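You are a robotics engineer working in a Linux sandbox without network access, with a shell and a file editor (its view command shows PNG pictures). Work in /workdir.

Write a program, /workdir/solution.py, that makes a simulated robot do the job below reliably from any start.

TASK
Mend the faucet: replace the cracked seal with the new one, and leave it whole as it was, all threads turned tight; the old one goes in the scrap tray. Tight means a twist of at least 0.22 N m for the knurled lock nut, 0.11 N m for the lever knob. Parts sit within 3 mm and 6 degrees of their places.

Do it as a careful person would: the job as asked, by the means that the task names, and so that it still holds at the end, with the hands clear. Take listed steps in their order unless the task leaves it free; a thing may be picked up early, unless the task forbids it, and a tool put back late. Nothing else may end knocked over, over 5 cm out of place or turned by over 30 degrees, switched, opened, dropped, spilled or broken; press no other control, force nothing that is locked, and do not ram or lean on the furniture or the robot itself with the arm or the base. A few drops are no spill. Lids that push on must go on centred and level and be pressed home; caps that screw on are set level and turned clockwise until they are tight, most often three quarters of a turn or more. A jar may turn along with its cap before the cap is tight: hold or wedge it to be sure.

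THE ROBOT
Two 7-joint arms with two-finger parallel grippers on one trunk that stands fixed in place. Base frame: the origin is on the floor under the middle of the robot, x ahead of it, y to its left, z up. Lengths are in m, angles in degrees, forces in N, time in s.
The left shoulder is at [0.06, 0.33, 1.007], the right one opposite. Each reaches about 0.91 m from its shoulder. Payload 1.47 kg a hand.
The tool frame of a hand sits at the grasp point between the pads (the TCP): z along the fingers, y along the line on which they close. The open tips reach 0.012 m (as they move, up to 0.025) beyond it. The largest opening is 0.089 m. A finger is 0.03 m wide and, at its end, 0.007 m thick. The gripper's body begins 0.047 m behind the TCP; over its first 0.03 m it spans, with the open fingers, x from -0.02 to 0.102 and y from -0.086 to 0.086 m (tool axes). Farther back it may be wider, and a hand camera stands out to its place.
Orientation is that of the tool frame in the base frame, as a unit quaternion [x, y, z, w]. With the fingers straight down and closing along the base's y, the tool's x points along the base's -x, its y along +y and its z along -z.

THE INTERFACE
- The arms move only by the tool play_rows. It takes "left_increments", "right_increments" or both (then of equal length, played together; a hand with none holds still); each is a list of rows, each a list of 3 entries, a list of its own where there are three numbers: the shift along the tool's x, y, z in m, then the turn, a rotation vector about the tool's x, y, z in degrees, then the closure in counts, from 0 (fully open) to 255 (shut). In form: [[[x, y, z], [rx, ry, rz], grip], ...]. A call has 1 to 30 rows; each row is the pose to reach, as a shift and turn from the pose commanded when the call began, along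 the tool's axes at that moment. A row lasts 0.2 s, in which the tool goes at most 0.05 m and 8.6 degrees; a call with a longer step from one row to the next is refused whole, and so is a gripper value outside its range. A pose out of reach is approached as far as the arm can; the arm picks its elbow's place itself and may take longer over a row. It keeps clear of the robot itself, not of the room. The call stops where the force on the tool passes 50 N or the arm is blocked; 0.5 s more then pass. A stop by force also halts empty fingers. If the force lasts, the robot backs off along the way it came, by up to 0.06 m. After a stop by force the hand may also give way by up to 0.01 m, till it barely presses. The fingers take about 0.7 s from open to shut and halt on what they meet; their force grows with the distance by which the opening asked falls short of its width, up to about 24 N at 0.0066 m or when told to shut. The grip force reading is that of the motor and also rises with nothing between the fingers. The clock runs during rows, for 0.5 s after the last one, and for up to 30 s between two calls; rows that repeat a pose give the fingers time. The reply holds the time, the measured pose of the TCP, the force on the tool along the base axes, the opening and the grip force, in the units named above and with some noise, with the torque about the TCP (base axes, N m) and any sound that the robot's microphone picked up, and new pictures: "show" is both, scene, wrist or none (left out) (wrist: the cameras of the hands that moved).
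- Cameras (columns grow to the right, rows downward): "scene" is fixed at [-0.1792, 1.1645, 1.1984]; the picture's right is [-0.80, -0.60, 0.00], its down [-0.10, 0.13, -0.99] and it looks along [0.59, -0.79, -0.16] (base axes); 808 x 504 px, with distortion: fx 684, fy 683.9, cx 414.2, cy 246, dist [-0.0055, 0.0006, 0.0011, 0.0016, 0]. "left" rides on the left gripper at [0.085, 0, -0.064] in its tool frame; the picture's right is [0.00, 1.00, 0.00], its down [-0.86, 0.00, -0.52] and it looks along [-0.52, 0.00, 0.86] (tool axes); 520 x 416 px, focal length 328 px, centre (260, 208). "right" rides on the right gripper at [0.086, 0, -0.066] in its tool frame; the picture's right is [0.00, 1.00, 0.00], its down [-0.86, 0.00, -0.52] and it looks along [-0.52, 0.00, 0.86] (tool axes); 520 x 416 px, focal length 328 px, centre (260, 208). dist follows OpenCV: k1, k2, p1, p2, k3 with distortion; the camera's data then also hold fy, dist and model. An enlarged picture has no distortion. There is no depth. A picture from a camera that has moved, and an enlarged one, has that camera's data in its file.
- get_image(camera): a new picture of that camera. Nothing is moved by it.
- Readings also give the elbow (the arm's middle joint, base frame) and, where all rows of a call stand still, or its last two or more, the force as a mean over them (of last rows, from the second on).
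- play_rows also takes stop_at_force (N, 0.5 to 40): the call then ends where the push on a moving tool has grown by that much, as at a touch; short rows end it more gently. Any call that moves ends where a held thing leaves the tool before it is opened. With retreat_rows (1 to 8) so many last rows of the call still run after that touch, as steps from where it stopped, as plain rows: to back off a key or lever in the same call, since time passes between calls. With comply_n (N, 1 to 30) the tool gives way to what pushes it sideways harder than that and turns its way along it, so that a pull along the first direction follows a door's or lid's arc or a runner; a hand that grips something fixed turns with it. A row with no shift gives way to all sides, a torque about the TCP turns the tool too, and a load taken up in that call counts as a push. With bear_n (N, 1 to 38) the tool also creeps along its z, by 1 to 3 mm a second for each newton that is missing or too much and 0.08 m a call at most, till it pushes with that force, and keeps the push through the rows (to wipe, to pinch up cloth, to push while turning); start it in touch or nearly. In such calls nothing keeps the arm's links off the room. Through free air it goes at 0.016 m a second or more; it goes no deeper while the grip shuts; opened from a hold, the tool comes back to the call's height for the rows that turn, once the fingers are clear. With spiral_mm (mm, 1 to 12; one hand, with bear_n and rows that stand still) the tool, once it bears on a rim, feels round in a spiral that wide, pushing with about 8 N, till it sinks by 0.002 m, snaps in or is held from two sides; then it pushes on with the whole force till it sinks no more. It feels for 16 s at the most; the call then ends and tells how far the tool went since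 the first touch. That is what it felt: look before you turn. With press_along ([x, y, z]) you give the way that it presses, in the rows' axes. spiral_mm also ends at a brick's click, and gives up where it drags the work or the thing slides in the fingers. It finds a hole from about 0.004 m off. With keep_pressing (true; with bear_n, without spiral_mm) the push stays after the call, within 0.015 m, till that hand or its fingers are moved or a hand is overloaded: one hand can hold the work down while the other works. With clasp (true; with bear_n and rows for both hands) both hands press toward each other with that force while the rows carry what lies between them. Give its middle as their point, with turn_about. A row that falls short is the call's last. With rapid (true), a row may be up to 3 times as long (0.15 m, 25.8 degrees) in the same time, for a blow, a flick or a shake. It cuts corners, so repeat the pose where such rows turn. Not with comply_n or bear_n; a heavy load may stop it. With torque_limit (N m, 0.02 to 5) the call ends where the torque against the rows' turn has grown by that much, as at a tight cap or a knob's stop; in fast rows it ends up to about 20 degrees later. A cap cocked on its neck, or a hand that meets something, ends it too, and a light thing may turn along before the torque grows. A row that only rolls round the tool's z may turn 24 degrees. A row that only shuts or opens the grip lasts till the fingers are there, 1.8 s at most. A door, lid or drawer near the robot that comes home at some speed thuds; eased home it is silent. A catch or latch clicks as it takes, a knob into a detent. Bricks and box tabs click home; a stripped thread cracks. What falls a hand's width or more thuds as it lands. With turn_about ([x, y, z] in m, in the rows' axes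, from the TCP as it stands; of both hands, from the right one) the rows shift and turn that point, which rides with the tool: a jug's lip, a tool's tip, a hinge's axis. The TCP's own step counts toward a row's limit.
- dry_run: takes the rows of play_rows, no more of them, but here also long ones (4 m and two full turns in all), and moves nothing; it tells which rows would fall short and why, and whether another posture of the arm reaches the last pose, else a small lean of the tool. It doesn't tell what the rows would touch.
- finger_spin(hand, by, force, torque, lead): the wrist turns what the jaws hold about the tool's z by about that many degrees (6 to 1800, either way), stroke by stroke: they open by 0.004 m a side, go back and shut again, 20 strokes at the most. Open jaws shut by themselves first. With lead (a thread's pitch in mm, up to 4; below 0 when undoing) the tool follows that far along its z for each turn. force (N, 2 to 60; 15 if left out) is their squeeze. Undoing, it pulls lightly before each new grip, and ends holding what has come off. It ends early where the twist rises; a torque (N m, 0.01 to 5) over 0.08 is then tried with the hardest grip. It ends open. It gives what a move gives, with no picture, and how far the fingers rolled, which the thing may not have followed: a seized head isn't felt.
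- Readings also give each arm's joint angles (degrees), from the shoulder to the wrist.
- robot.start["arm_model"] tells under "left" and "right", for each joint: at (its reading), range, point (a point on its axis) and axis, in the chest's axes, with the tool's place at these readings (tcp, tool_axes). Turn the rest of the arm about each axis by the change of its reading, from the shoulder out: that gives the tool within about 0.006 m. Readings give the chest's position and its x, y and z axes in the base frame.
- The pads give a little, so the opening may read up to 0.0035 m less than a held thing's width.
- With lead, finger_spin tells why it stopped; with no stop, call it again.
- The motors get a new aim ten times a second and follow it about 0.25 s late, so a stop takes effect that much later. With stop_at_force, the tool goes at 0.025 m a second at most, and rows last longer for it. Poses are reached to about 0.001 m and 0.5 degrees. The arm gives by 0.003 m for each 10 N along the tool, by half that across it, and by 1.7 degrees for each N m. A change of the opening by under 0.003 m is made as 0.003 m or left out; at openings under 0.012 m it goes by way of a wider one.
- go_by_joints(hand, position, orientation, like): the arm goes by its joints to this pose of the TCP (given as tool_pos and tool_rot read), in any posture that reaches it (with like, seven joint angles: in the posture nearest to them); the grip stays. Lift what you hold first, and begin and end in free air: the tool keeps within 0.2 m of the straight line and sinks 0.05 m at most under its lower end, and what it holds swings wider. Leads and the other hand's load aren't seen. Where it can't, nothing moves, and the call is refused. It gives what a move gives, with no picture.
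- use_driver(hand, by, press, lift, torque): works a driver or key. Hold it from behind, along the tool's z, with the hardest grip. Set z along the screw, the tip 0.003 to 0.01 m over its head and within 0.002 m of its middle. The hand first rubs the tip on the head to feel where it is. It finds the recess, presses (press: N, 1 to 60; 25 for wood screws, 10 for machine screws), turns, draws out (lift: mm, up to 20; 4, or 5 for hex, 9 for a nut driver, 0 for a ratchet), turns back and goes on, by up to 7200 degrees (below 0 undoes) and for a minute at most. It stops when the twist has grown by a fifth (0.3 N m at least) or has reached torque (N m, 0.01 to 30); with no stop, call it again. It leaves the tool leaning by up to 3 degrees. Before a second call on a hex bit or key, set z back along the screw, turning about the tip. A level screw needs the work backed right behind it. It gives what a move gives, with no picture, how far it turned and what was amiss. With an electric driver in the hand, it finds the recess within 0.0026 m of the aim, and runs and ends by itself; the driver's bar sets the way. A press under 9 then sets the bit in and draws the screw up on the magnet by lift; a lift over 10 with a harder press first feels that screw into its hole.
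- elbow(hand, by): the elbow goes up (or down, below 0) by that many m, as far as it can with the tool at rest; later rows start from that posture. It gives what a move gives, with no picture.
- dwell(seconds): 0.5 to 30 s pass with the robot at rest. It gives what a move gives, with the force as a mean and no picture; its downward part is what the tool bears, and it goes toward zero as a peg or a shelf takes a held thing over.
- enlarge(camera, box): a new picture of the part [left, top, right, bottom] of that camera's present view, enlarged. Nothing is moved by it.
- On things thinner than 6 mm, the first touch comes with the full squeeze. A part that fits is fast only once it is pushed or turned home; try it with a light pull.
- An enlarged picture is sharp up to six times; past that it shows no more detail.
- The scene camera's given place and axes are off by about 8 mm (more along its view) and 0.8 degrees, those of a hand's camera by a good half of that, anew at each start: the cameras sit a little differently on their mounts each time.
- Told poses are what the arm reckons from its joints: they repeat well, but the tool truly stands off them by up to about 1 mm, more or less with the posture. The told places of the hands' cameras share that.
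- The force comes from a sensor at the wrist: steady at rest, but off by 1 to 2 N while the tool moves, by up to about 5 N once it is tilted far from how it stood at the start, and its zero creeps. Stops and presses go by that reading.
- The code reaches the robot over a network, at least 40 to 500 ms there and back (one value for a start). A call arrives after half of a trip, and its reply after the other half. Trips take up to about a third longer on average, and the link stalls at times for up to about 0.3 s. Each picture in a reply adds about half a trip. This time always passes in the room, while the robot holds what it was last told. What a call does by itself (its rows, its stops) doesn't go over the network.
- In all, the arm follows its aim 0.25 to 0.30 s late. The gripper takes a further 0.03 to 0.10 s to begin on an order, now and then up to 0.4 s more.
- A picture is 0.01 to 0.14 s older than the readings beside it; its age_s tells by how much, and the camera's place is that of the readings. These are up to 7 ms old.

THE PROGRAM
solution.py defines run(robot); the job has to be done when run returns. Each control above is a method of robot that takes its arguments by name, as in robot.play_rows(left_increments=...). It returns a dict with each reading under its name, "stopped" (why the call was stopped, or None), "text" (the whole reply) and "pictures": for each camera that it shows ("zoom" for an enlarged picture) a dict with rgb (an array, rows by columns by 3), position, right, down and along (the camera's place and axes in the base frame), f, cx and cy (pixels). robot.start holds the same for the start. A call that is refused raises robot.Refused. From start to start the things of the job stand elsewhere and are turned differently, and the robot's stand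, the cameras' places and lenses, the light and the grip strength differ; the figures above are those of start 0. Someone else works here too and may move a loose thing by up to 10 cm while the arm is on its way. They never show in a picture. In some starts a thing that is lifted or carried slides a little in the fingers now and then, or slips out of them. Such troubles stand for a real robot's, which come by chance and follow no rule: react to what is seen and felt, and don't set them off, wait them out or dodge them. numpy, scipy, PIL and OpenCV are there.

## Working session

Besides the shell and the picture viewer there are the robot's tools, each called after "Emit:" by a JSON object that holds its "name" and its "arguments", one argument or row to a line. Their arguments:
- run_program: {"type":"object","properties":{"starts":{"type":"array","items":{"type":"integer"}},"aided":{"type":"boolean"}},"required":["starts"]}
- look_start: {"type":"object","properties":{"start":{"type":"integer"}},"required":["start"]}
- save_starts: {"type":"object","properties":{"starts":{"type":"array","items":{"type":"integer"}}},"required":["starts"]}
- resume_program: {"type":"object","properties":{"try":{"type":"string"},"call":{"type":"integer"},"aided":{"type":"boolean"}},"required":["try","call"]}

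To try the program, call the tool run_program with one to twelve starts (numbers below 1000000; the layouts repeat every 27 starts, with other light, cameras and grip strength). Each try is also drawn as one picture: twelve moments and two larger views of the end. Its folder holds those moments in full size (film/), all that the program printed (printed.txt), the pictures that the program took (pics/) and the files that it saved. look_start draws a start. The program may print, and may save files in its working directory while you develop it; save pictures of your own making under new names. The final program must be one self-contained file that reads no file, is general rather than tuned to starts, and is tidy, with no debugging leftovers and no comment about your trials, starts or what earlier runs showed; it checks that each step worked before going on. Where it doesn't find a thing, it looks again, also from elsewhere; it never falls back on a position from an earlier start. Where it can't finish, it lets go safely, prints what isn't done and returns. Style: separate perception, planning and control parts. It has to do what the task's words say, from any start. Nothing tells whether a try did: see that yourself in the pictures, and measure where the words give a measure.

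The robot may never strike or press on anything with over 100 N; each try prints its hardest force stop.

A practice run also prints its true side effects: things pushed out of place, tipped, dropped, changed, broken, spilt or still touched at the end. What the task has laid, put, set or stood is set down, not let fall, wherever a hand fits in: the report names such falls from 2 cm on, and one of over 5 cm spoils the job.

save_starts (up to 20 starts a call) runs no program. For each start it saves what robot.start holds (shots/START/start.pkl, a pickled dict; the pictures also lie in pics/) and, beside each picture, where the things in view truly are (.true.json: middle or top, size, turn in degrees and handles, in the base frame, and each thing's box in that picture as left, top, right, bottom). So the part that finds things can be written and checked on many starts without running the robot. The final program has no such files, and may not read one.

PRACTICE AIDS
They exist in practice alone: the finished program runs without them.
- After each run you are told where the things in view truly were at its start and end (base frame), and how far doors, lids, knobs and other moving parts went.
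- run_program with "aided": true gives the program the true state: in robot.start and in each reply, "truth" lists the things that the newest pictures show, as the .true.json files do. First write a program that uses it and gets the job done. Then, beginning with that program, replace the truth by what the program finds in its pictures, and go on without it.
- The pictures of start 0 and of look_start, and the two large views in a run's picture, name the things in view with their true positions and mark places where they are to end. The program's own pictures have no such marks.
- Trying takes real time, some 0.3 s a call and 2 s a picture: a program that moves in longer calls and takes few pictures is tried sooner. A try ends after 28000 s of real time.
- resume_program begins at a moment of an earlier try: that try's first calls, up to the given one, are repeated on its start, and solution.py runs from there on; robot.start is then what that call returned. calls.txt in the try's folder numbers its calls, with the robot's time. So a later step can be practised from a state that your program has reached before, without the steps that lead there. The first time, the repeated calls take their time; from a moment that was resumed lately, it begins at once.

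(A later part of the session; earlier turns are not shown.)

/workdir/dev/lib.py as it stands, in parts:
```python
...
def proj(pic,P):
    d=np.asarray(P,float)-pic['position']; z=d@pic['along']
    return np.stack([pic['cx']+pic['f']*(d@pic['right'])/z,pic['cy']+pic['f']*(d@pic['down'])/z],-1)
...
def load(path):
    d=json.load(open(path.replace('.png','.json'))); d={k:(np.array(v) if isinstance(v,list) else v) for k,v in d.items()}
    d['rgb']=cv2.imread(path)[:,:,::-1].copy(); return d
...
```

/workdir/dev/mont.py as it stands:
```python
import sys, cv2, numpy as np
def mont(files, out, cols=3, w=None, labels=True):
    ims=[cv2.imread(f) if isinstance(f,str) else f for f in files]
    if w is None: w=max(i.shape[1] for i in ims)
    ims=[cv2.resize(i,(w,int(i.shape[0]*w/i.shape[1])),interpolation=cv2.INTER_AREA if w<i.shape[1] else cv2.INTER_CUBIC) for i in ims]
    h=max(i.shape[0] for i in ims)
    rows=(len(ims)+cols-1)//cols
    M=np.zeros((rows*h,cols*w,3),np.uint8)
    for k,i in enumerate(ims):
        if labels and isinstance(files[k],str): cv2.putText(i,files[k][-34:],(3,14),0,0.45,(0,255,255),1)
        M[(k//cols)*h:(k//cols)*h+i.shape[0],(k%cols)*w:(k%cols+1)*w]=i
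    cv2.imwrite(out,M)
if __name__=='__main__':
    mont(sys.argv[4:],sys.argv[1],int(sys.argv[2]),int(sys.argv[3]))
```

View /workdir/dev/m.png

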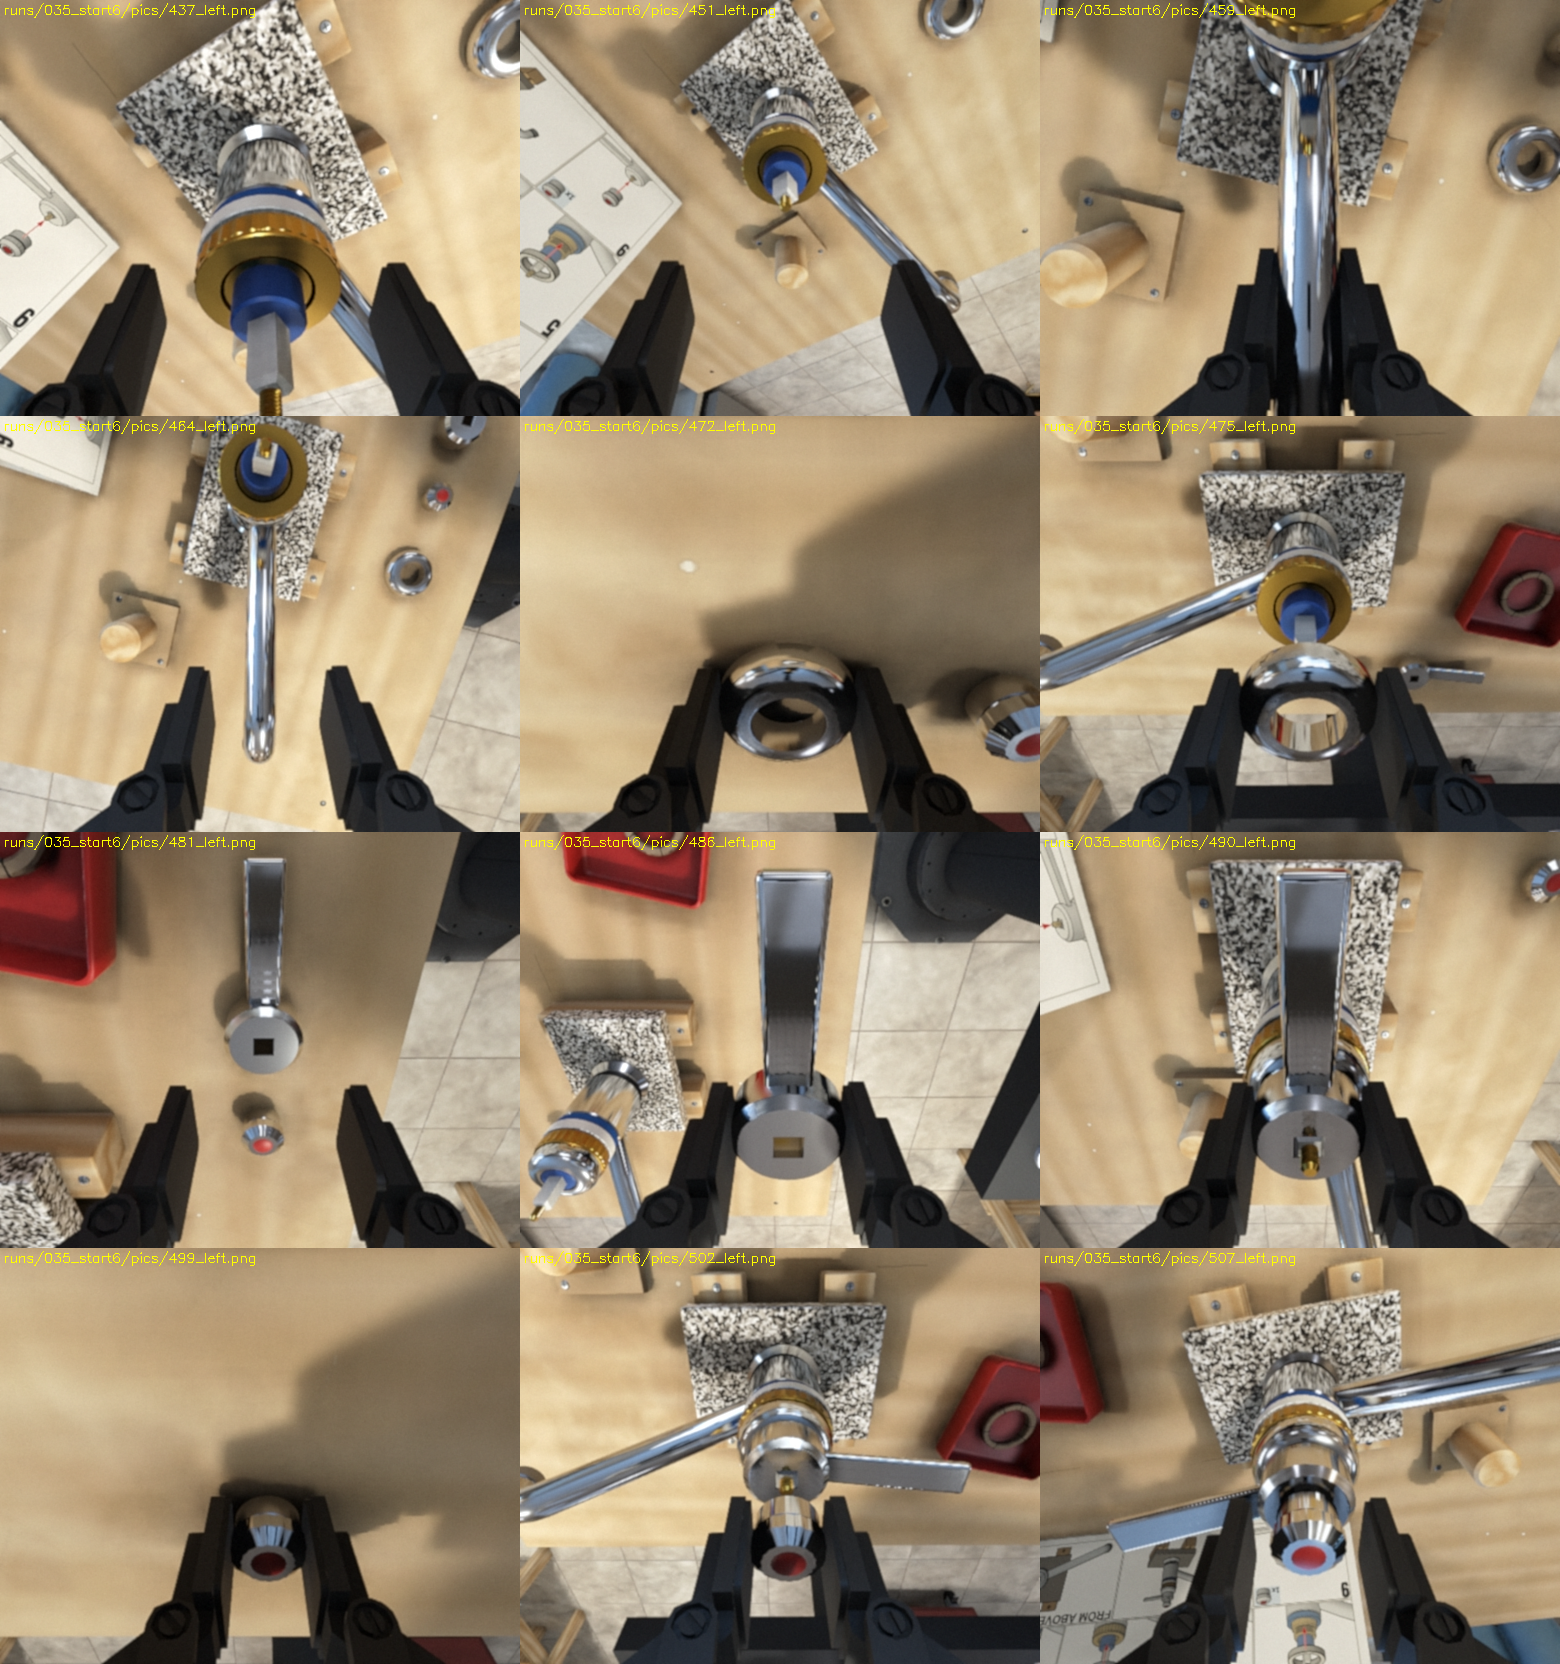

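```bash
cd /workdir; ls runs/032_start6/pics/*.png runs/031_start6/pics/*.png runs/018_start6/pics/*.png | sed 's/runs.//;s/_start6.pics//' | tr '\n' ' '; cat runs/033_start6/solution.py; cat runs/018_start6/solution.py; cat runs/019_start6/solution.py
```

```text
018/322_left.png 018/323_left.png 018/324_left.png 018/325_zoom.png 018/328_left.png 018/329_zoom.png 018/331_left.png 018/333_zoom.png 018/335_left.png 018/337_left.png 018/338_left.png 018/339_left.png 018/342_left.png 018/346_left.png 018/348_left.png 018/349_left.png 018/351_left.png 018/353_left.png 018/354_zoom.png 018/356_left.png 018/357_zoom.png 018/358_left.png 018/359_zoom.png 031/379_left.png 031/393_left.png 031/408_left.png 031/422_left.png 031/437_left.png 031/452_left.png 031/466_left.png 031/481_left.png 031/494_left.png 031/509_left.png 031/510_zoom.png 032/379_left.png 032/381_left.png 032/396_left.png import sys; sys.path.insert(0,'/workdir/dev')
from lib import *
def run(robot):
    L=Arm(robot,'left'); sc=SC; L.grip=255
    c=np.array([.67,.16,0])
    hub=L.R.T@(np.array([.765,.31,.752])-L.p)
    L.shift([0,0,.07],step=0.004,stop_at_force=15); r=L.shift([0,0,.135],show='wrist'); show(r,'spout','blue')
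    if truth(r)['swivel spout']['tilt']>2 or truth(r)['swivel spout']['centre'][2]<1.003: return
    az=-70; R=tool(az,20.0)
    def at(z,o=(0,0)): return c+[*o,z]-R@hub
    L.goto(at(.96),R); L.goto(at(.889),R,step=.006,stop_at_force=3)
    for o in [(-.0004,.001),(-.001,.0015),(0,.0025)]:
        L.go(at(.8865,o),R); r=L.shift(-Z*.008,step=.001,stop_at_force=3); s=r['stopped']; h=(L.p+L.R@hub-c)*1000; print(h.round(1),'stop' if s else 'IN',L.F)
        if not s: break
        L.shift(Z*(.887-h[2]/1000),step=.003)
    r=L.shift(-Z*.066,step=0.0023,stop_at_force=3,show='wrist'); L.st('on post'); show(r,'spout','blue'); print(L.p+L.R@hub)
    if (L.p+L.R@hub)[2]>.82: return
    r=L.jaw(cnt(.04),2,show='wrist'); L.shift(Z*.15)
    pick(L,(.5,.339),.001,.053); put(L,c,.876,.001,.053,'glide'); r=L.jaw(cnt(.065),2,show='wrist'); show(r,'glide','spout','blue')
    pick(L,(.5,.26),.001,.05); put(L,c,.893,.001,.05,'nut'); zoom_at(robot,'scene',sc,c+Z*.89,0.04)
    if L.w<.04: return
    for k in range(9):
        r=L.take(robot.finger_spin(hand='left',by=360,lead=1.5,torque=0.3)); print(k,r['t'],L.p,L.T,L.w,extra(r)[:330]); r2=robot.get_image(camera='left'); show(r2,'nut','spout')
        if abs(r['fingers rolled'])<300: break
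    zoom_at(robot,'scene',sc,c+Z*.89,0.04)
import sys; sys.path.insert(0,'/workdir/dev')
from lib import *
def run(robot):
    L=Arm(robot,'left'); sc=SC
    c=np.array([.67,.16,0]); L.grip=cnt(0.064); L.jaw(cnt(0.056),2)
    f=rz(45)@[1,0,0]
    L.shift([0,0,-.003]); L.jaw(255,3); L.st('grip')
    r=L.shift([0,0,.081],step=0.005,stop_at_force=10)
    r=L.shift(-f*.006,step=0.001,stop_at_force=3,show='wrist'); show(r,'crack'); L.st('side')
    r=L.shift(-Z*.008,step=0.001,stop_at_force=2,show='wrist'); show(r,'crack'); L.st('down')
    r=L.jaw(cnt(.062),2,show='wrist'); show(r,'crack'); L.st('open'); zoom_at(robot,'scene',sc,c+Z*.89,0.04)
    R=tool(45,42); p=c-.0015*f+Z*.882-R@[.003,0,.003]
    L.goto(p,R,stop_at_force=8); L.st('deep'); print(p,L.q)
    r=L.jaw(255,3,show='wrist'); show(r,'crack'); L.st('grip2'); zoom_at(robot,'scene',sc,c+Z*.89,0.04)
    r=L.shift(f*.002+Z*.012,step=0.002,stop_at_force=10); r=L.shift([0,0,.11],step=0.01,show='wrist'); show(r,'crack'); L.st('off'); zoom_at(robot,'scene',sc,L.p-Z*.02,0.04)
    t=np.array([.612,-.07,0]); R=tool(0)
    L.go(t+Z*.98,R); L.goto(t+Z*.78,R,show='wrist'); print(L.q)
    r=L.shift(-Z*.02,step=0.002,stop_at_force=2,show='wrist'); show(r,'crack'); L.st('tray')
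    r=L.jaw(cnt(.056),2,show='wrist'); show(r,'crack'); r=L.shift(Z*.1,show='wrist'); show(r,'crack','tray')
    s=np.array([.603,.048,.741]); L.grip=cnt(.062); R=tool(90)
    L.go([*L.p[:2],.99]); L.go(s+Z*.25,R); L.goto(s+Z*.12,R,show='wrist'); L.goto(s+Z*tip(.038),R,stop_at_force=6); L.st('at new'); print(L.q)
    L.jaw(cnt(.038),3,show='wrist'); L.st('grip'); r=L.shift(Z*.24,show='wrist'); show(r,'new'); L.st('up')
    R=tool(45); L.goto(c+Z*.99,R,show='wrist'); r=L.goto(c+Z*(.899+tip(.038)),R,step=0.004,stop_at_force=3,show='wrist'); L.st('on thread'); r=robot.get_image(camera='left'); show(r,'new'); zoom_at(robot,'scene',sc,c+Z*.89,0.04)
    L.shift(f*.0035); r=L.jaw(cnt(.045),3,show='wrist'); show(r,'new'); L.st('45'); zoom_at(robot,'scene',sc,c+Z*.89,0.04)
    r=L.jaw(cnt(.062),3,show='wrist'); show(r,'new'); L.st('62'); zoom_at(robot,'scene',sc,c+Z*.89,0.04)
import sys; sys.path.insert(0,'/workdir/dev')
from lib import *
def run(robot):
    L=Arm(robot,'left'); sc=SC
    c=np.array([.67,.16,0]); L.grip=cnt(0.038)
    f=rz(45)@[1,0,0]
    L.shift(-Z*.010,step=.002,stop_at_force=4); L.st('lower')
    r=L.shift(f*.006,step=0.001,stop_at_force=2); L.st('side')
    r=L.shift(-Z*.008,step=0.001,stop_at_force=2,show='wrist'); show(r,'new'); L.st('down')
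    r=L.jaw(cnt(.062),2,show='wrist'); show(r,'new')
    p65,R65=ring_pose(c,45,65,lift=-.001); off=R65.T@(c+Z*.0045-p65); print(off)
    R=tool(45,48); L.goto(c+.0015*f+Z*.882-R@off,R,stop_at_force=8); L.st('at ring'); print(L.q)
    r=L.jaw(255,3,show='wrist'); show(r,'new'); L.st('grip2'); zoom_at(robot,'scene',sc,c+Z*.89,0.04)
    L.shift(Z*.006); r=L.goto(c+Z*.895-R65@off,R65,show='wrist'); show(robot.get_image(camera='left'),'new')
    r=L.shift(-Z*.088,step=.004,stop_at_force=4,show='wrist'); show(r,'new'); L.st('seat')
    r=L.jaw(cnt(.062),2,show='wrist'); show(r,'new'); L.shift(-f*.04+Z*.03); L.shift(Z*.15)
    az=-73; u=rz(az)@[-1,0,0]; pg=np.array([.765,.31,0]); R=tool(az,22); p=pg+u*0.078+Z*(0.872-.065); L.grip=cnt(0.04)
    L.go(L.p,tool(45,22)); L.go(p+Z*.2,R); L.goto(p+Z*.03,R,show='wrist'); print(L.q); L.go(p,R,step=0.002,stop_at_force=5); L.st('at spout')
    r=L.jaw(255,3,show='wrist'); L.st('grip'); show(r,'spout','blue')
    L.shift([0,0,.07],step=0.004,stop_at_force=15); r=L.shift([0,0,.135],show='wrist'); show(r,'spout','blue'); L.st('up')
    az=-70; u=rz(az)@[-1,0,0]; R=tool(az,22); p=c+u*0.078+Z*0.872
    r=L.goto(p+Z*.14,R); r=robot.get_image(camera='left'); show(r,'spout','blue')
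    r=L.goto(p+Z*.078,R,step=.006,stop_at_force=6,show='wrist'); L.st('over shoulder'); zoom_at(robot,'scene',sc,c+Z*.9,0.06)
    r=L.shift(-Z*.085,step=0.003,stop_at_force=6,show='wrist'); L.st('on post'); show(r,'spout','blue'); print(p); zoom_at(robot,'scene',sc,c+Z*.86,0.06)
```

```bash
cd /workdir; R=runs; python3 dev/mont.py dev/m.png 3 500 $R/033_start6/pics/379_left.png $R/033_start6/pics/381_left.png $R/033_start6/pics/388_left.png $R/031_start6/pics/408_left.png $R/018_start6/pics/324_left.png $R/018_start6/pics/328_left.png $R/018_start6/pics/331_left.png $R/018_start6/pics/335_left.png $R/018_start6/pics/346_left.png $R/018_start6/pics/351_left.png $R/018_start6/pics/353_left.png $R/033_start6/pics/403_left.png
```

```text
(no output)
```

View /workdir/dev/m.png

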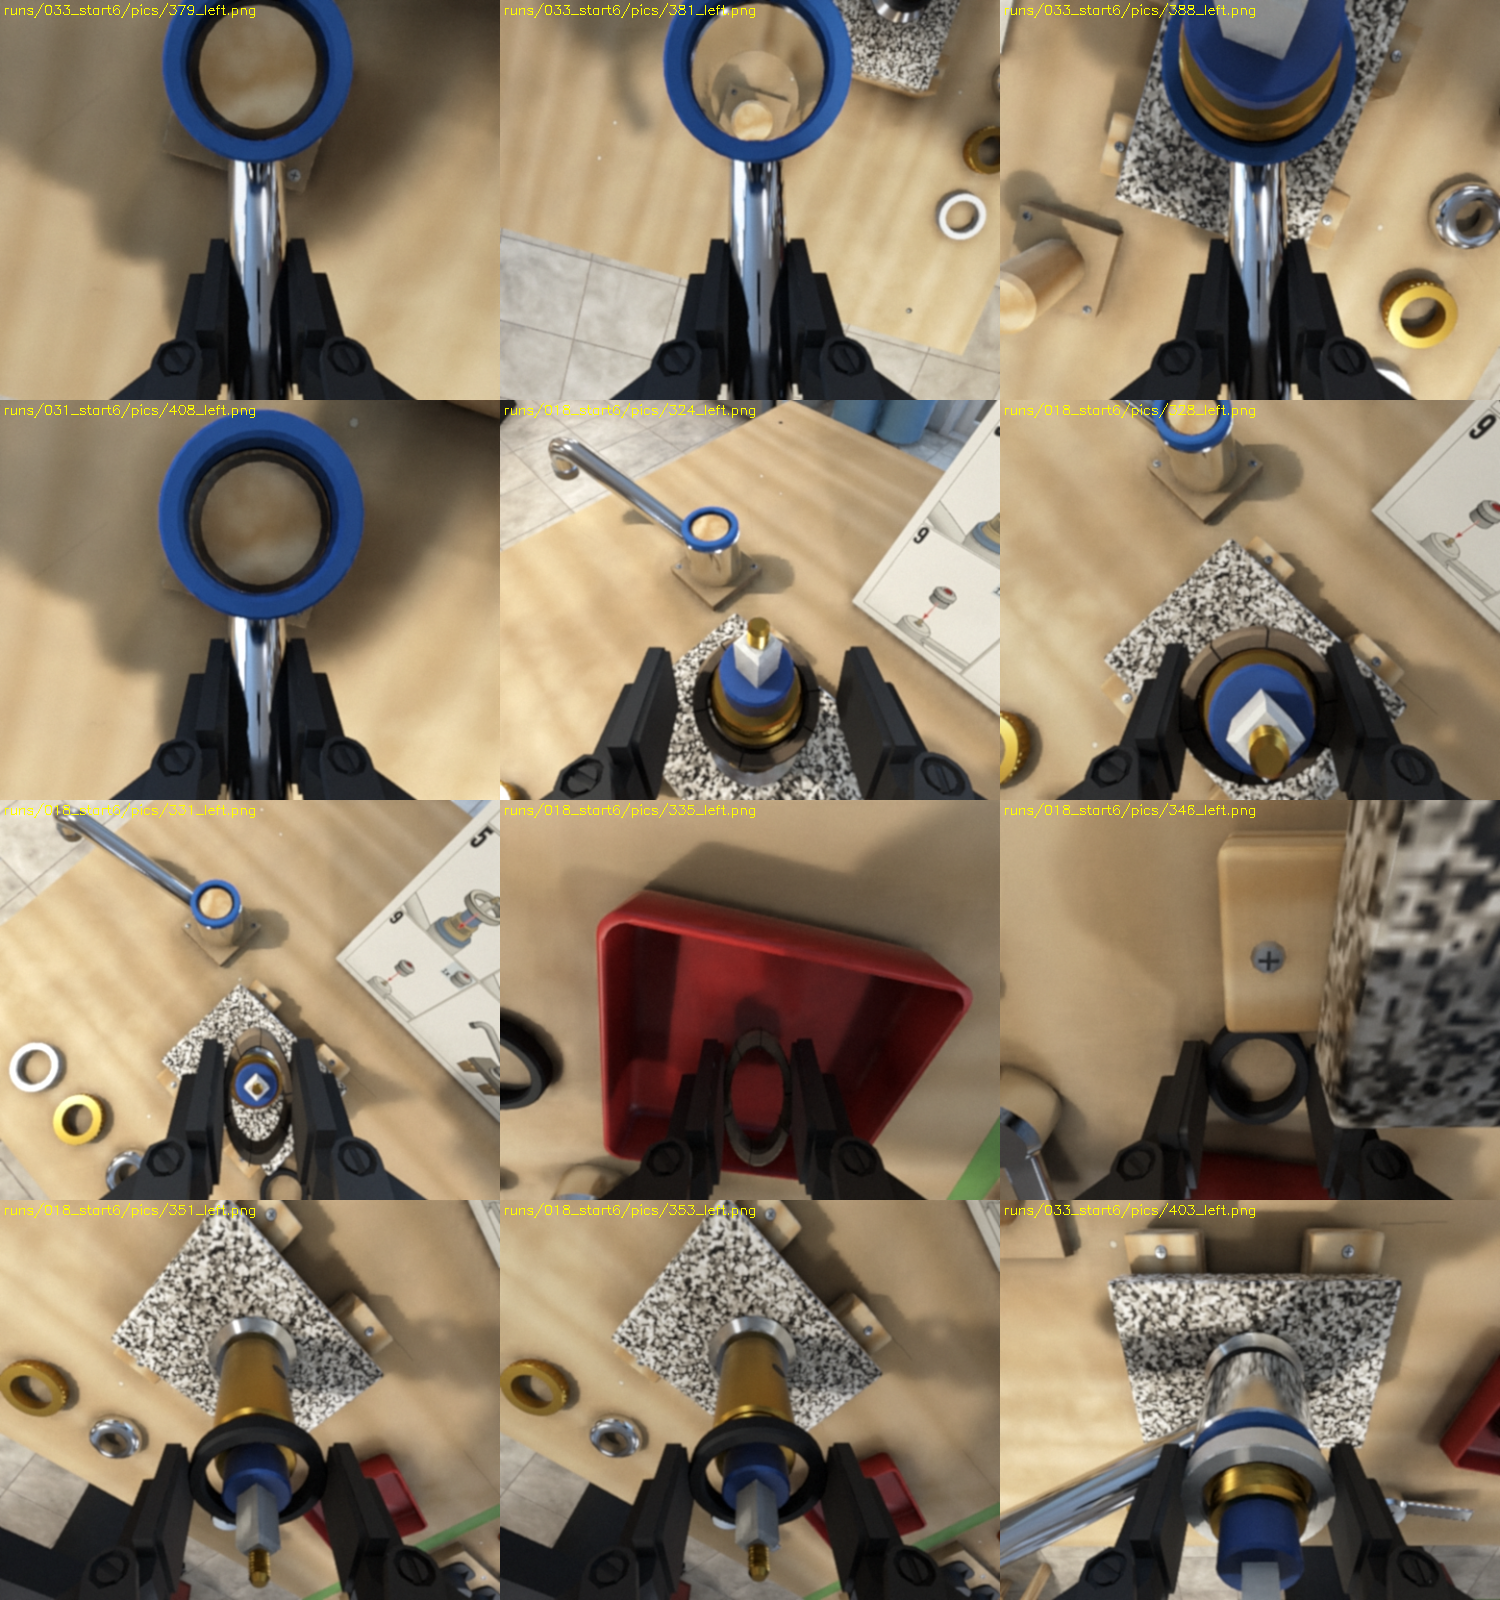

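```bash
cd /workdir; cat runs/033_start6/pics/418_zoom.json; echo; ls runs/*/pics/*zoom.png | wc -l; for f in $(ls runs/*/pics/*zoom.json); do python3 -c "
import json,sys
d=json.load(open('$f')); 
if d['position'][2]<1.15: print('$f',d)"; done | head -3
cat > dev/t_slab.py <<'E'
from lib import *
from mont import mont
def speckle(rgb):
    g=np.log(rgb.astype(np.float32).mean(2)+20)
    band=np.abs(cv2.GaussianBlur(g,(0,0),.8)-cv2.GaussianBlur(g,(0,0),2.0))
    band=cv2.GaussianBlur(band,(0,0),1.2)
    return cv2.medianBlur(np.clip(band*2000,0,255).astype(np.uint8),25).astype(np.float32)
ims=[]
for s in range(14):
    d=pickle.load(open(f'/workdir/shots/{s}/start.pkl','rb'))
    T={t['name']:t for t in json.load(open(f'/workdir/shots/{s}/pics/000_left.true.json'))['things']}
    c=np.array(T['lever knob']['centre']); c[2]=.795
    out=[]
    for cam in ('left','right'):
        p=d['pictures'][cam]; m=speckle(p['rgb']); m=cv2.GaussianBlur(m,(0,0),10)
        v,u=np.unravel_index(m.argmax(),m.shape); t=proj(p,c)
        m2=m.copy(); cv2.circle(m2,(int(u),int(v)),70,0,-1)
        out.append(f'{cam} {u,v} true {t.round(0)} peak {m.max():.0f} second {m2.max():.0f}'.replace('np.int64',''))
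        if s in (0,3,7,8): ims+= [p['rgb'][:,:,::-1].copy(),cv2.cvtColor(np.clip(m*2,0,255).astype(np.uint8),cv2.COLOR_GRAY2BGR)]
    print(s,out)
mont(ims,'m.png',4,390)
E
cd dev; python3 t_slab.py
```

```text
{"position": [0.0359, 0.7137, 1.1256], "right": [-0.7462, -0.6657, 0.0], "down": [-0.0922, 0.1033, -0.9904], "along": [0.6593, -0.739, -0.1384], "f": 5409.8, "cx": 1062.4, "cy": -486.7, "age_s": 0.034}
68
runs/004_start6/pics/005_zoom.json {'position': [0.0359, 0.7137, 1.1256], 'right': [-0.7462, -0.6657, 0.0], 'down': [-0.0922, 0.1033, -0.9904], 'along': [0.6593, -0.739, -0.1384], 'f': 1904.5, 'cx': 335.3, 'cy': 310.5, 'age_s': 0.024}
runs/004_start6/pics/007_zoom.json {'position': [0.0359, 0.7137, 1.1256], 'right': [-0.7462, -0.6657, 0.0], 'down': [-0.0922, 0.1033, -0.9904], 'along': [0.6593, -0.739, -0.1384], 'f': 1904.5, 'cx': 335.3, 'cy': 310.5, 'age_s': 0.029}
runs/004_start6/pics/010_zoom.json {'position': [0.0359, 0.7137, 1.1256], 'right': [-0.7462, -0.6657, 0.0], 'down': [-0.0922, 0.1033, -0.9904], 'along': [0.6593, -0.739, -0.1384], 'f': 1904.5, 'cx': 335.3, 'cy': 310.5, 'age_s': 0.047}
0 ['left ((229), (306)) true [228. 278.] peak 215 second 187', 'right ((136), (182)) true [402. 264.] peak 204 second 188']
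1 ['left ((24), (229)) true [252. 263.] peak 160 second 157', 'right ((134), (159)) true [411. 247.] peak 197 second 196']
2 ['left ((18), (349)) true [224. 275.] peak 218 second 157', 'right ((152), (324)) true [407. 244.] peak 219 second 187']
3 ['left ((0), (332)) true [202. 259.] peak 245 second 211', 'right ((152), (344)) true [409. 265.] peak 224 second 192']
4 ['left ((0), (218)) true [273. 253.] peak 219 second 192', 'right ((121), (150)) true [402. 237.] peak 171 second 167']
5 ['left ((234), (288)) true [231. 265.] peak 212 second 186', 'right ((76), (171)) true [402. 277.] peak 184 second 170']
6 ['left ((201), (301)) true [204. 273.] peak 147 second 135', 'right ((435), (277)) true [403. 259.] peak 214 second 176']
7 ['left ((193), (303)) true [199. 271.] peak 184 second 130', 'right ((519), (381)) true [374. 250.] peak 207 second 183']
8 ['left ((0), (232)) true [231. 268.] peak 219 second 195', 'right ((449), (285)) true [420. 260.] peak 189 second 180']
9 ['left ((0), (415)) true [273. 273.] peak 172 second 164', 'right ((489), (304)) true [458. 270.] peak 211 second 199']
10 ['left ((204), (314)) true [211. 286.] peak 188 second 145', 'right ((83), (166)) true [384. 261.] peak 155 second 144']
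11 ['left ((203), (289)) true [214. 262.] peak 226 second 195', 'right ((128), (178)) true [393. 267.] peak 237 second 204']
12 ['left ((203), (325)) true [209. 289.] peak 212 second 184', 'right ((111), (162)) true [393. 248.] peak 216 second 215']
13 ['left ((20), (341)) true [229. 264.] peak 244 second 224', 'right ((188), (318)) true [398. 254.] peak 243 second 215']Exception ignored on flushing sys.stdout:
BrokenPipeError: [Errno 32] Broken pipe
Exception ignored on flushing sys.stdout:
BrokenPipeError: [Errno 32] Broken pipe
Exception ignored on flushing sys.stdout:
BrokenPipeError: [Errno 32] Broken pipe
Exception ignored on flushing sys.stdout:
BrokenPipeError: [Errno 32] Broken pipe
Exception ignored on flushing sys.stdout:
BrokenPipeError: [Errno 32] Broken pipe
Exception ignored on flushing sys.stdout:
BrokenPipeError: [Errno 32] Broken pipe
Exception ignored on flushing sys.stdout:
BrokenPipeError: [Errno 32] Broken pipe
Exception ignored on flushing sys.stdout:
BrokenPipeError: [Errno 32] Broken pipe
Exception ignored on flushing sys.stdout:
BrokenPipeError: [Errno 32] Broken pipe
Exception ignored on flushing sys.stdout:
BrokenPipeError: [Errno 32] Broken pipe
Exception ignored on flushing sys.stdout:
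BrokenPipeError: [Errno 32] Broken pipe
Exception ignored on flushing sys.stdout:
BrokenPipeError: [Errno 32] Broken pipe
Exception ignored on flushing sys.stdout:
BrokenPipeError: [Errno 32] Broken pipe
Exception ignored on flushing sys.stdout:
BrokenPipeError: [Errno 32] Broken pipe
Exception ignored on flushing sys.stdout:
BrokenPipeError: [Errno 32] Broken pipe
Exception ignored on flushing sys.stdout:
BrokenPipeError: [Errno 32] Broken pipe
Exception ignored on flushing sys.stdout:
BrokenPipeError: [Errno 32] Broken pipe
Exception ignored on flushing sys.stdout:
BrokenPipeError: [Errno 32] Broken pipe
Exception ignored on flushing sys.stdout:
BrokenPipeError: [Errno 32] Broken pipe
Exception ignored on flushing sys.stdout:
BrokenPipeError: [Errno 32] Broken pipe
Exception ignored on flushing sys.stdout:
BrokenPipeError: [Errno 32] Broken pipe
Exception ignored on flushing sys.stdout:
BrokenPipeError: [Errno 32] Broken pipe
Exception ignored on flushing sys.stdout:
BrokenPipeError: [Errno 32] Broken pipe
Exception ignored on flushing sys.stdout:
BrokenPipeError: [Errno 32] Broken pipe
Exception ignored on flushing sys.stdout:
BrokenPipeError: [Errno 32] Broken pipe
Exception ignored on flushing sys.stdout:
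BrokenPipeError: [Errno 32] Broken pipe
Exception ignored on flushing sys.stdout:
BrokenPipeError: [Errno 32] Broken pipe
Exception ignored on flushing sys.stdout:
BrokenPipeError: [Errno 32] Broken pipe
Exception ignored on flushing sys.stdout:
BrokenPipeError: [Errno 32] Broken pipe
Exception ignored on flushing sys.stdout:
BrokenPipeError: [Errno 32] Broken pipe
Exception ignored on flushing sys.stdout:
BrokenPipeError: [Errno 32] Broken pipe
Exception ignored on flushing sys.stdout:
BrokenPipeError: [Errno 32] Broken pipe
Exception ignored on flushing sys.stdout:
BrokenPipeError: [Errno 32] Broken pipe
Exception ignored on flushing sys.stdout:
BrokenPipeError: [Errno 32] Broken pipe
Exception ignored on flushing sys.stdout:
BrokenPipeError: [Errno 32] Broken pipe
Exception ignored on flushing sys.stdout:
BrokenPipeError: [Errno 32] Broken pipe
Exception ignored on flushing sys.stdout:
BrokenPipeError: [Errno 32] Broken pipe
Exception ignored on flushing sys.stdout:
BrokenPipeError: [Errno 32] Broken pipe
Exception ignored on flushing sys.stdout:
BrokenPipeError: [Errno 32] Broken pipe
Exception ignored on flushing sys.stdout:
BrokenPipeError: [Errno 32] Broken pipe
Exception ignored on flushing sys.stdout:
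BrokenPipeError: [Errno 32] Broken pipe
Exception ignored on flushing sys.stdout:
BrokenPipeError: [Errno 32] Broken pipe
Exception ignored on flushing sys.stdout:
BrokenPipeError: [Errno 32] Broken pipe
Exception ignored on flushing sys.stdout:
BrokenPipeError: [Errno 32] Broken pipe
Exception ignored on flushing sys.stdout:
BrokenPipeError: [Errno 32] Broken pipe
Exception ignored on flushing sys.stdout:
BrokenPipeError: [Errno 32] Broken pipe
Exception ignored on flushing sys.stdout:
BrokenPipeError: [Errno 32] Broken pipe
Exception ignored on flushing sys.stdout:
BrokenPipeError: [Errno 32] Broken pipe
Exception ignored on flushing sys.stdout:
BrokenPipeError: [Errno 32] Broken pipe
Exception ignored on flushing sys.stdout:
BrokenPipeError: [Errno 32] Broken pipe
Exception ignored on flushing sys.stdout:
BrokenPipeError: [Errno 32] Broken pipe
Exception ignored on flushing sys.stdout:
BrokenPipeError: [Errno 32] Broken pipe
Exception ignored on flushing sys.stdout:
BrokenPipeError: [Errno 32] Broken pipe
Exception ignored on flushing sys.stdout:
BrokenPipeError: [Errno 32] Broken pipe
Exception ignored on flushing sys.stdout:
BrokenPipeError: [Errno 32] Broken pipe
Exception ignored on flushing sys.stdout:
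BrokenPipeError: [Errno 32] Broken pipe
Exception ignored on flushing sys.stdout:
BrokenPipeError: [Errno 32] Broken pipe
Exception ignored on flushing sys.stdout:
BrokenPipeError: [Errno 32] Broken pipe
Exception ignored on flushing sys.stdout:
BrokenPipeError: [Errno 32] Broken pipe
Exception ignored on flushing sys.stdout:
BrokenPipeError: [Errno 32] Broken pipe
```

View /workdir/dev/m.png

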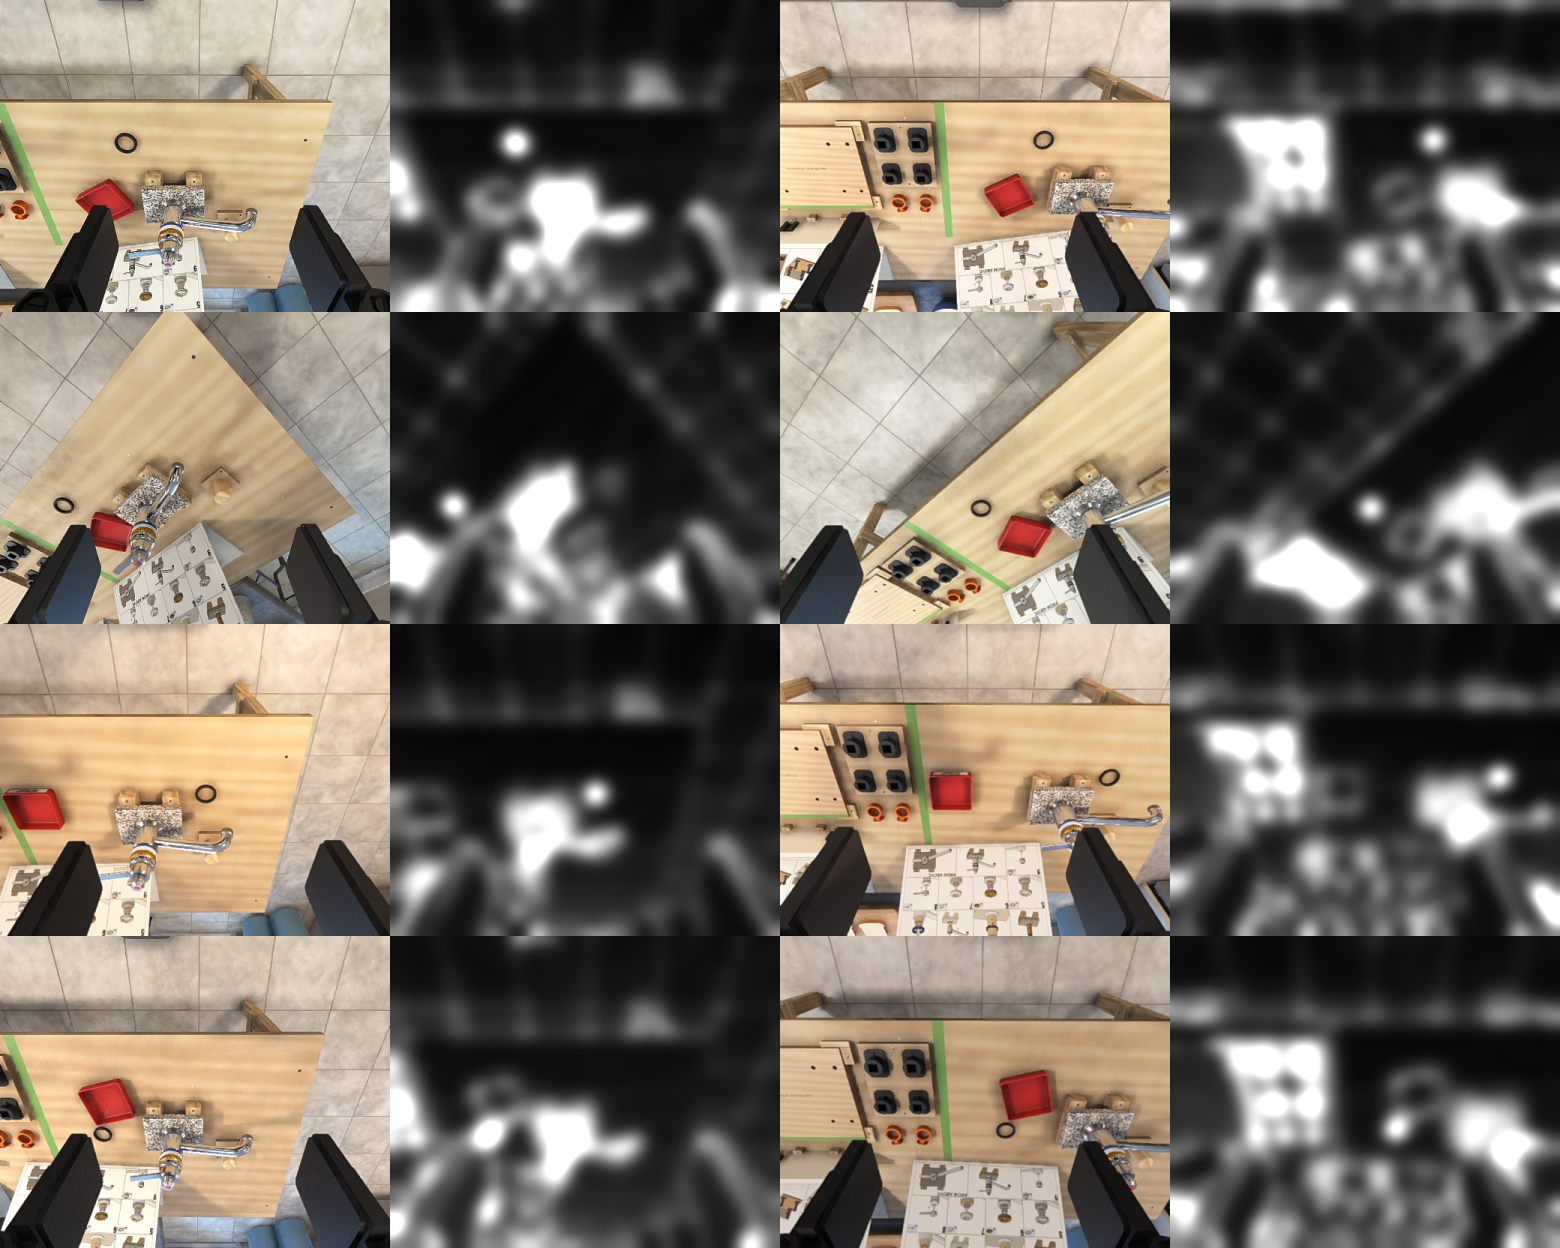

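```bash
cd /workdir/dev; cat > t_slab.py <<'E'
from lib import *
from mont import mont
def speckle(rgb):
    g=cv2.GaussianBlur(rgb.astype(np.float32).mean(2),(0,0),.7)
    fine=cv2.GaussianBlur(np.sqrt(np.maximum(cv2.cornerMinEigenVal(g,5,3),0)),(0,0),1.5)
    coarse=cv2.GaussianBlur(g,(0,0),2.5)
    edges=cv2.GaussianBlur(np.hypot(cv2.Sobel(coarse,-1,1,0),cv2.Sobel(coarse,-1,0,1))/8,(0,0),1.5)
    m=fine-0.7*edges
    return cv2.GaussianBlur(m,(0,0),9)
ims=[]
for s in range(14):
    d=pickle.load(open(f'/workdir/shots/{s}/start.pkl','rb'))
    T={t['name']:t for t in json.load(open(f'/workdir/shots/{s}/pics/000_left.true.json'))['things']}
    c=np.array(T['lever knob']['centre']); c[2]=.795
    out=[]
    for cam in ('left','right'):
        p=d['pictures'][cam]; m=speckle(p['rgb'])
        v,u=np.unravel_index(m.argmax(),m.shape); t=proj(p,c)
        m2=m.copy(); cv2.circle(m2,(int(u),int(v)),70,0,-1)
        out.append(f'{cam} {np.array([u,v])-t.round(0)} peak {m.max():.1f} second {m2.max():.1f}')
        if s in (0,3,7,8): ims+= [cv2.cvtColor(np.clip(m*20,0,255).astype(np.uint8),cv2.COLOR_GRAY2BGR)]
    print(s,out)
mont(ims,'m.png',4,260)
E
python3 t_slab.py
```

```text
0 ['left [-19. -13.] peak 19.8 second 14.1', 'right [-17.  -4.] peak 16.5 second 9.7']
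1 ['left [-20.  -6.] peak 10.5 second 10.0', 'right [-16.  -6.] peak 15.2 second 7.8']
2 ['left [-205.   73.] peak 11.9 second 11.8', 'right [-31.   7.] peak 13.6 second 9.4']
3 ['left [  0. -23.] peak 16.0 second 11.8', 'right [  5. -15.] peak 14.8 second 7.7']
4 ['left [-21.  -9.] peak 17.6 second 13.0', 'right [-20.  -5.] peak 12.9 second 7.9']
5 ['left [-22. -10.] peak 20.6 second 13.7', 'right [-18. -10.] peak 15.9 second 9.2']
6 ['left [-15. -15.] peak 10.0 second 7.8', 'right [-21. -11.] peak 16.1 second 8.8']
7 ['left [-23. -10.] peak 15.6 second 11.7', 'right [-18. -12.] peak 13.5 second 12.0']
8 ['left [-20. -11.] peak 17.0 second 13.3', 'right [-20.  -5.] peak 11.5 second 9.0']
9 ['left [ 0. 44.] peak 9.2 second 8.0', 'right [-28. -10.] peak 15.2 second 13.1']
10 ['left [-24. -14.] peak 13.6 second 10.3', 'right [-15.  -9.] peak 9.1 second 6.4']
11 ['left [-25.  -9.] peak 22.4 second 16.3', 'right [-15.  -7.] peak 21.3 second 10.2']
12 ['left [-25.  -7.] peak 16.9 second 12.0', 'right [-22.  -1.] peak 15.4 second 7.5']
13 ['left [  6. -25.] peak 23.6 second 13.2', 'right [-23.   8.] peak 18.0 second 10.3']
```

```bash
cd /workdir/dev; cat > t_slab.py <<'E'
from lib import *
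from scipy import ndimage as ndi
def speckle(rgb,blk,pct,win,k):
    g=cv2.GaussianBlur(rgb.astype(np.float32).mean(2),(0,0),.7)
    fine=np.sqrt(np.maximum(cv2.cornerMinEigenVal(g,blk,3),0))
    coarse=cv2.GaussianBlur(g,(0,0),3)
    edges=np.hypot(cv2.Sobel(coarse,-1,1,0),cv2.Sobel(coarse,-1,0,1))/8
    m=(fine-k*edges)[::2,::2]
    m=ndi.percentile_filter(m,pct,size=win)
    return cv2.GaussianBlur(cv2.resize(m,None,fx=2,fy=2),(0,0),8)
D=[]
for s in range(14):
    d=pickle.load(open(f'/workdir/shots/{s}/start.pkl','rb'))
    T={t['name']:t for t in json.load(open(f'/workdir/shots/{s}/pics/000_left.true.json'))['things']}
    c=np.array(T['lever knob']['centre']); c[2]=.795
    for cam in ('left','right'): D.append((d['pictures'][cam]['rgb'],proj(d['pictures'][cam],c)))
for cfg in [(3,25,9,0),(3,25,9,.7),(3,15,9,1.5),(3,10,7,1.),(3,30,11,2),(5,10,7,2),(3,50,11,3)]:
    r=[]
    for rgb,t in D:
        m=speckle(rgb,*cfg); mask=np.zeros(m.shape,np.uint8); cv2.circle(mask,(int(t[0]),int(t[1])),70,1,-1)
        r.append(m[mask>0].max()/max(m[mask==0].max(),1e-3))
    print(cfg,np.sort(r)[:8].round(2),np.median(r).round(2))
E
python3 t_slab.py
```

```text
(3, 25, 9, 0) [1.53 1.7  1.73 1.82 1.84 2.1  2.13 2.22] 2.9
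(3, 25, 9, 0.7) [2.79 2.91 3.67 3.75 3.95 4.32 4.37 5.3 ] 8.01
(3, 15, 9, 1.5) [-1337.04  -990.8     -2.57     8.      19.09    24.4     30.24    40.88] 1904.83
(3, 10, 7, 1.0) [ 5.72  9.58 13.21 16.69 21.06 24.79 26.57 27.1 ] 97.18
(3, 30, 11, 2) [-1348.35  -742.92    -2.68     2.93    14.53    17.98    21.59    24.74] 1539.78
(5, 10, 7, 2) [-1178.94  -354.69     0.74     5.87    22.52    24.35    26.34    29.52] 2430.8
(3, 50, 11, 3) [-1655.41    -7.84    -1.39    -0.95     1.72    12.05    15.28    18.89] 1302.18
```

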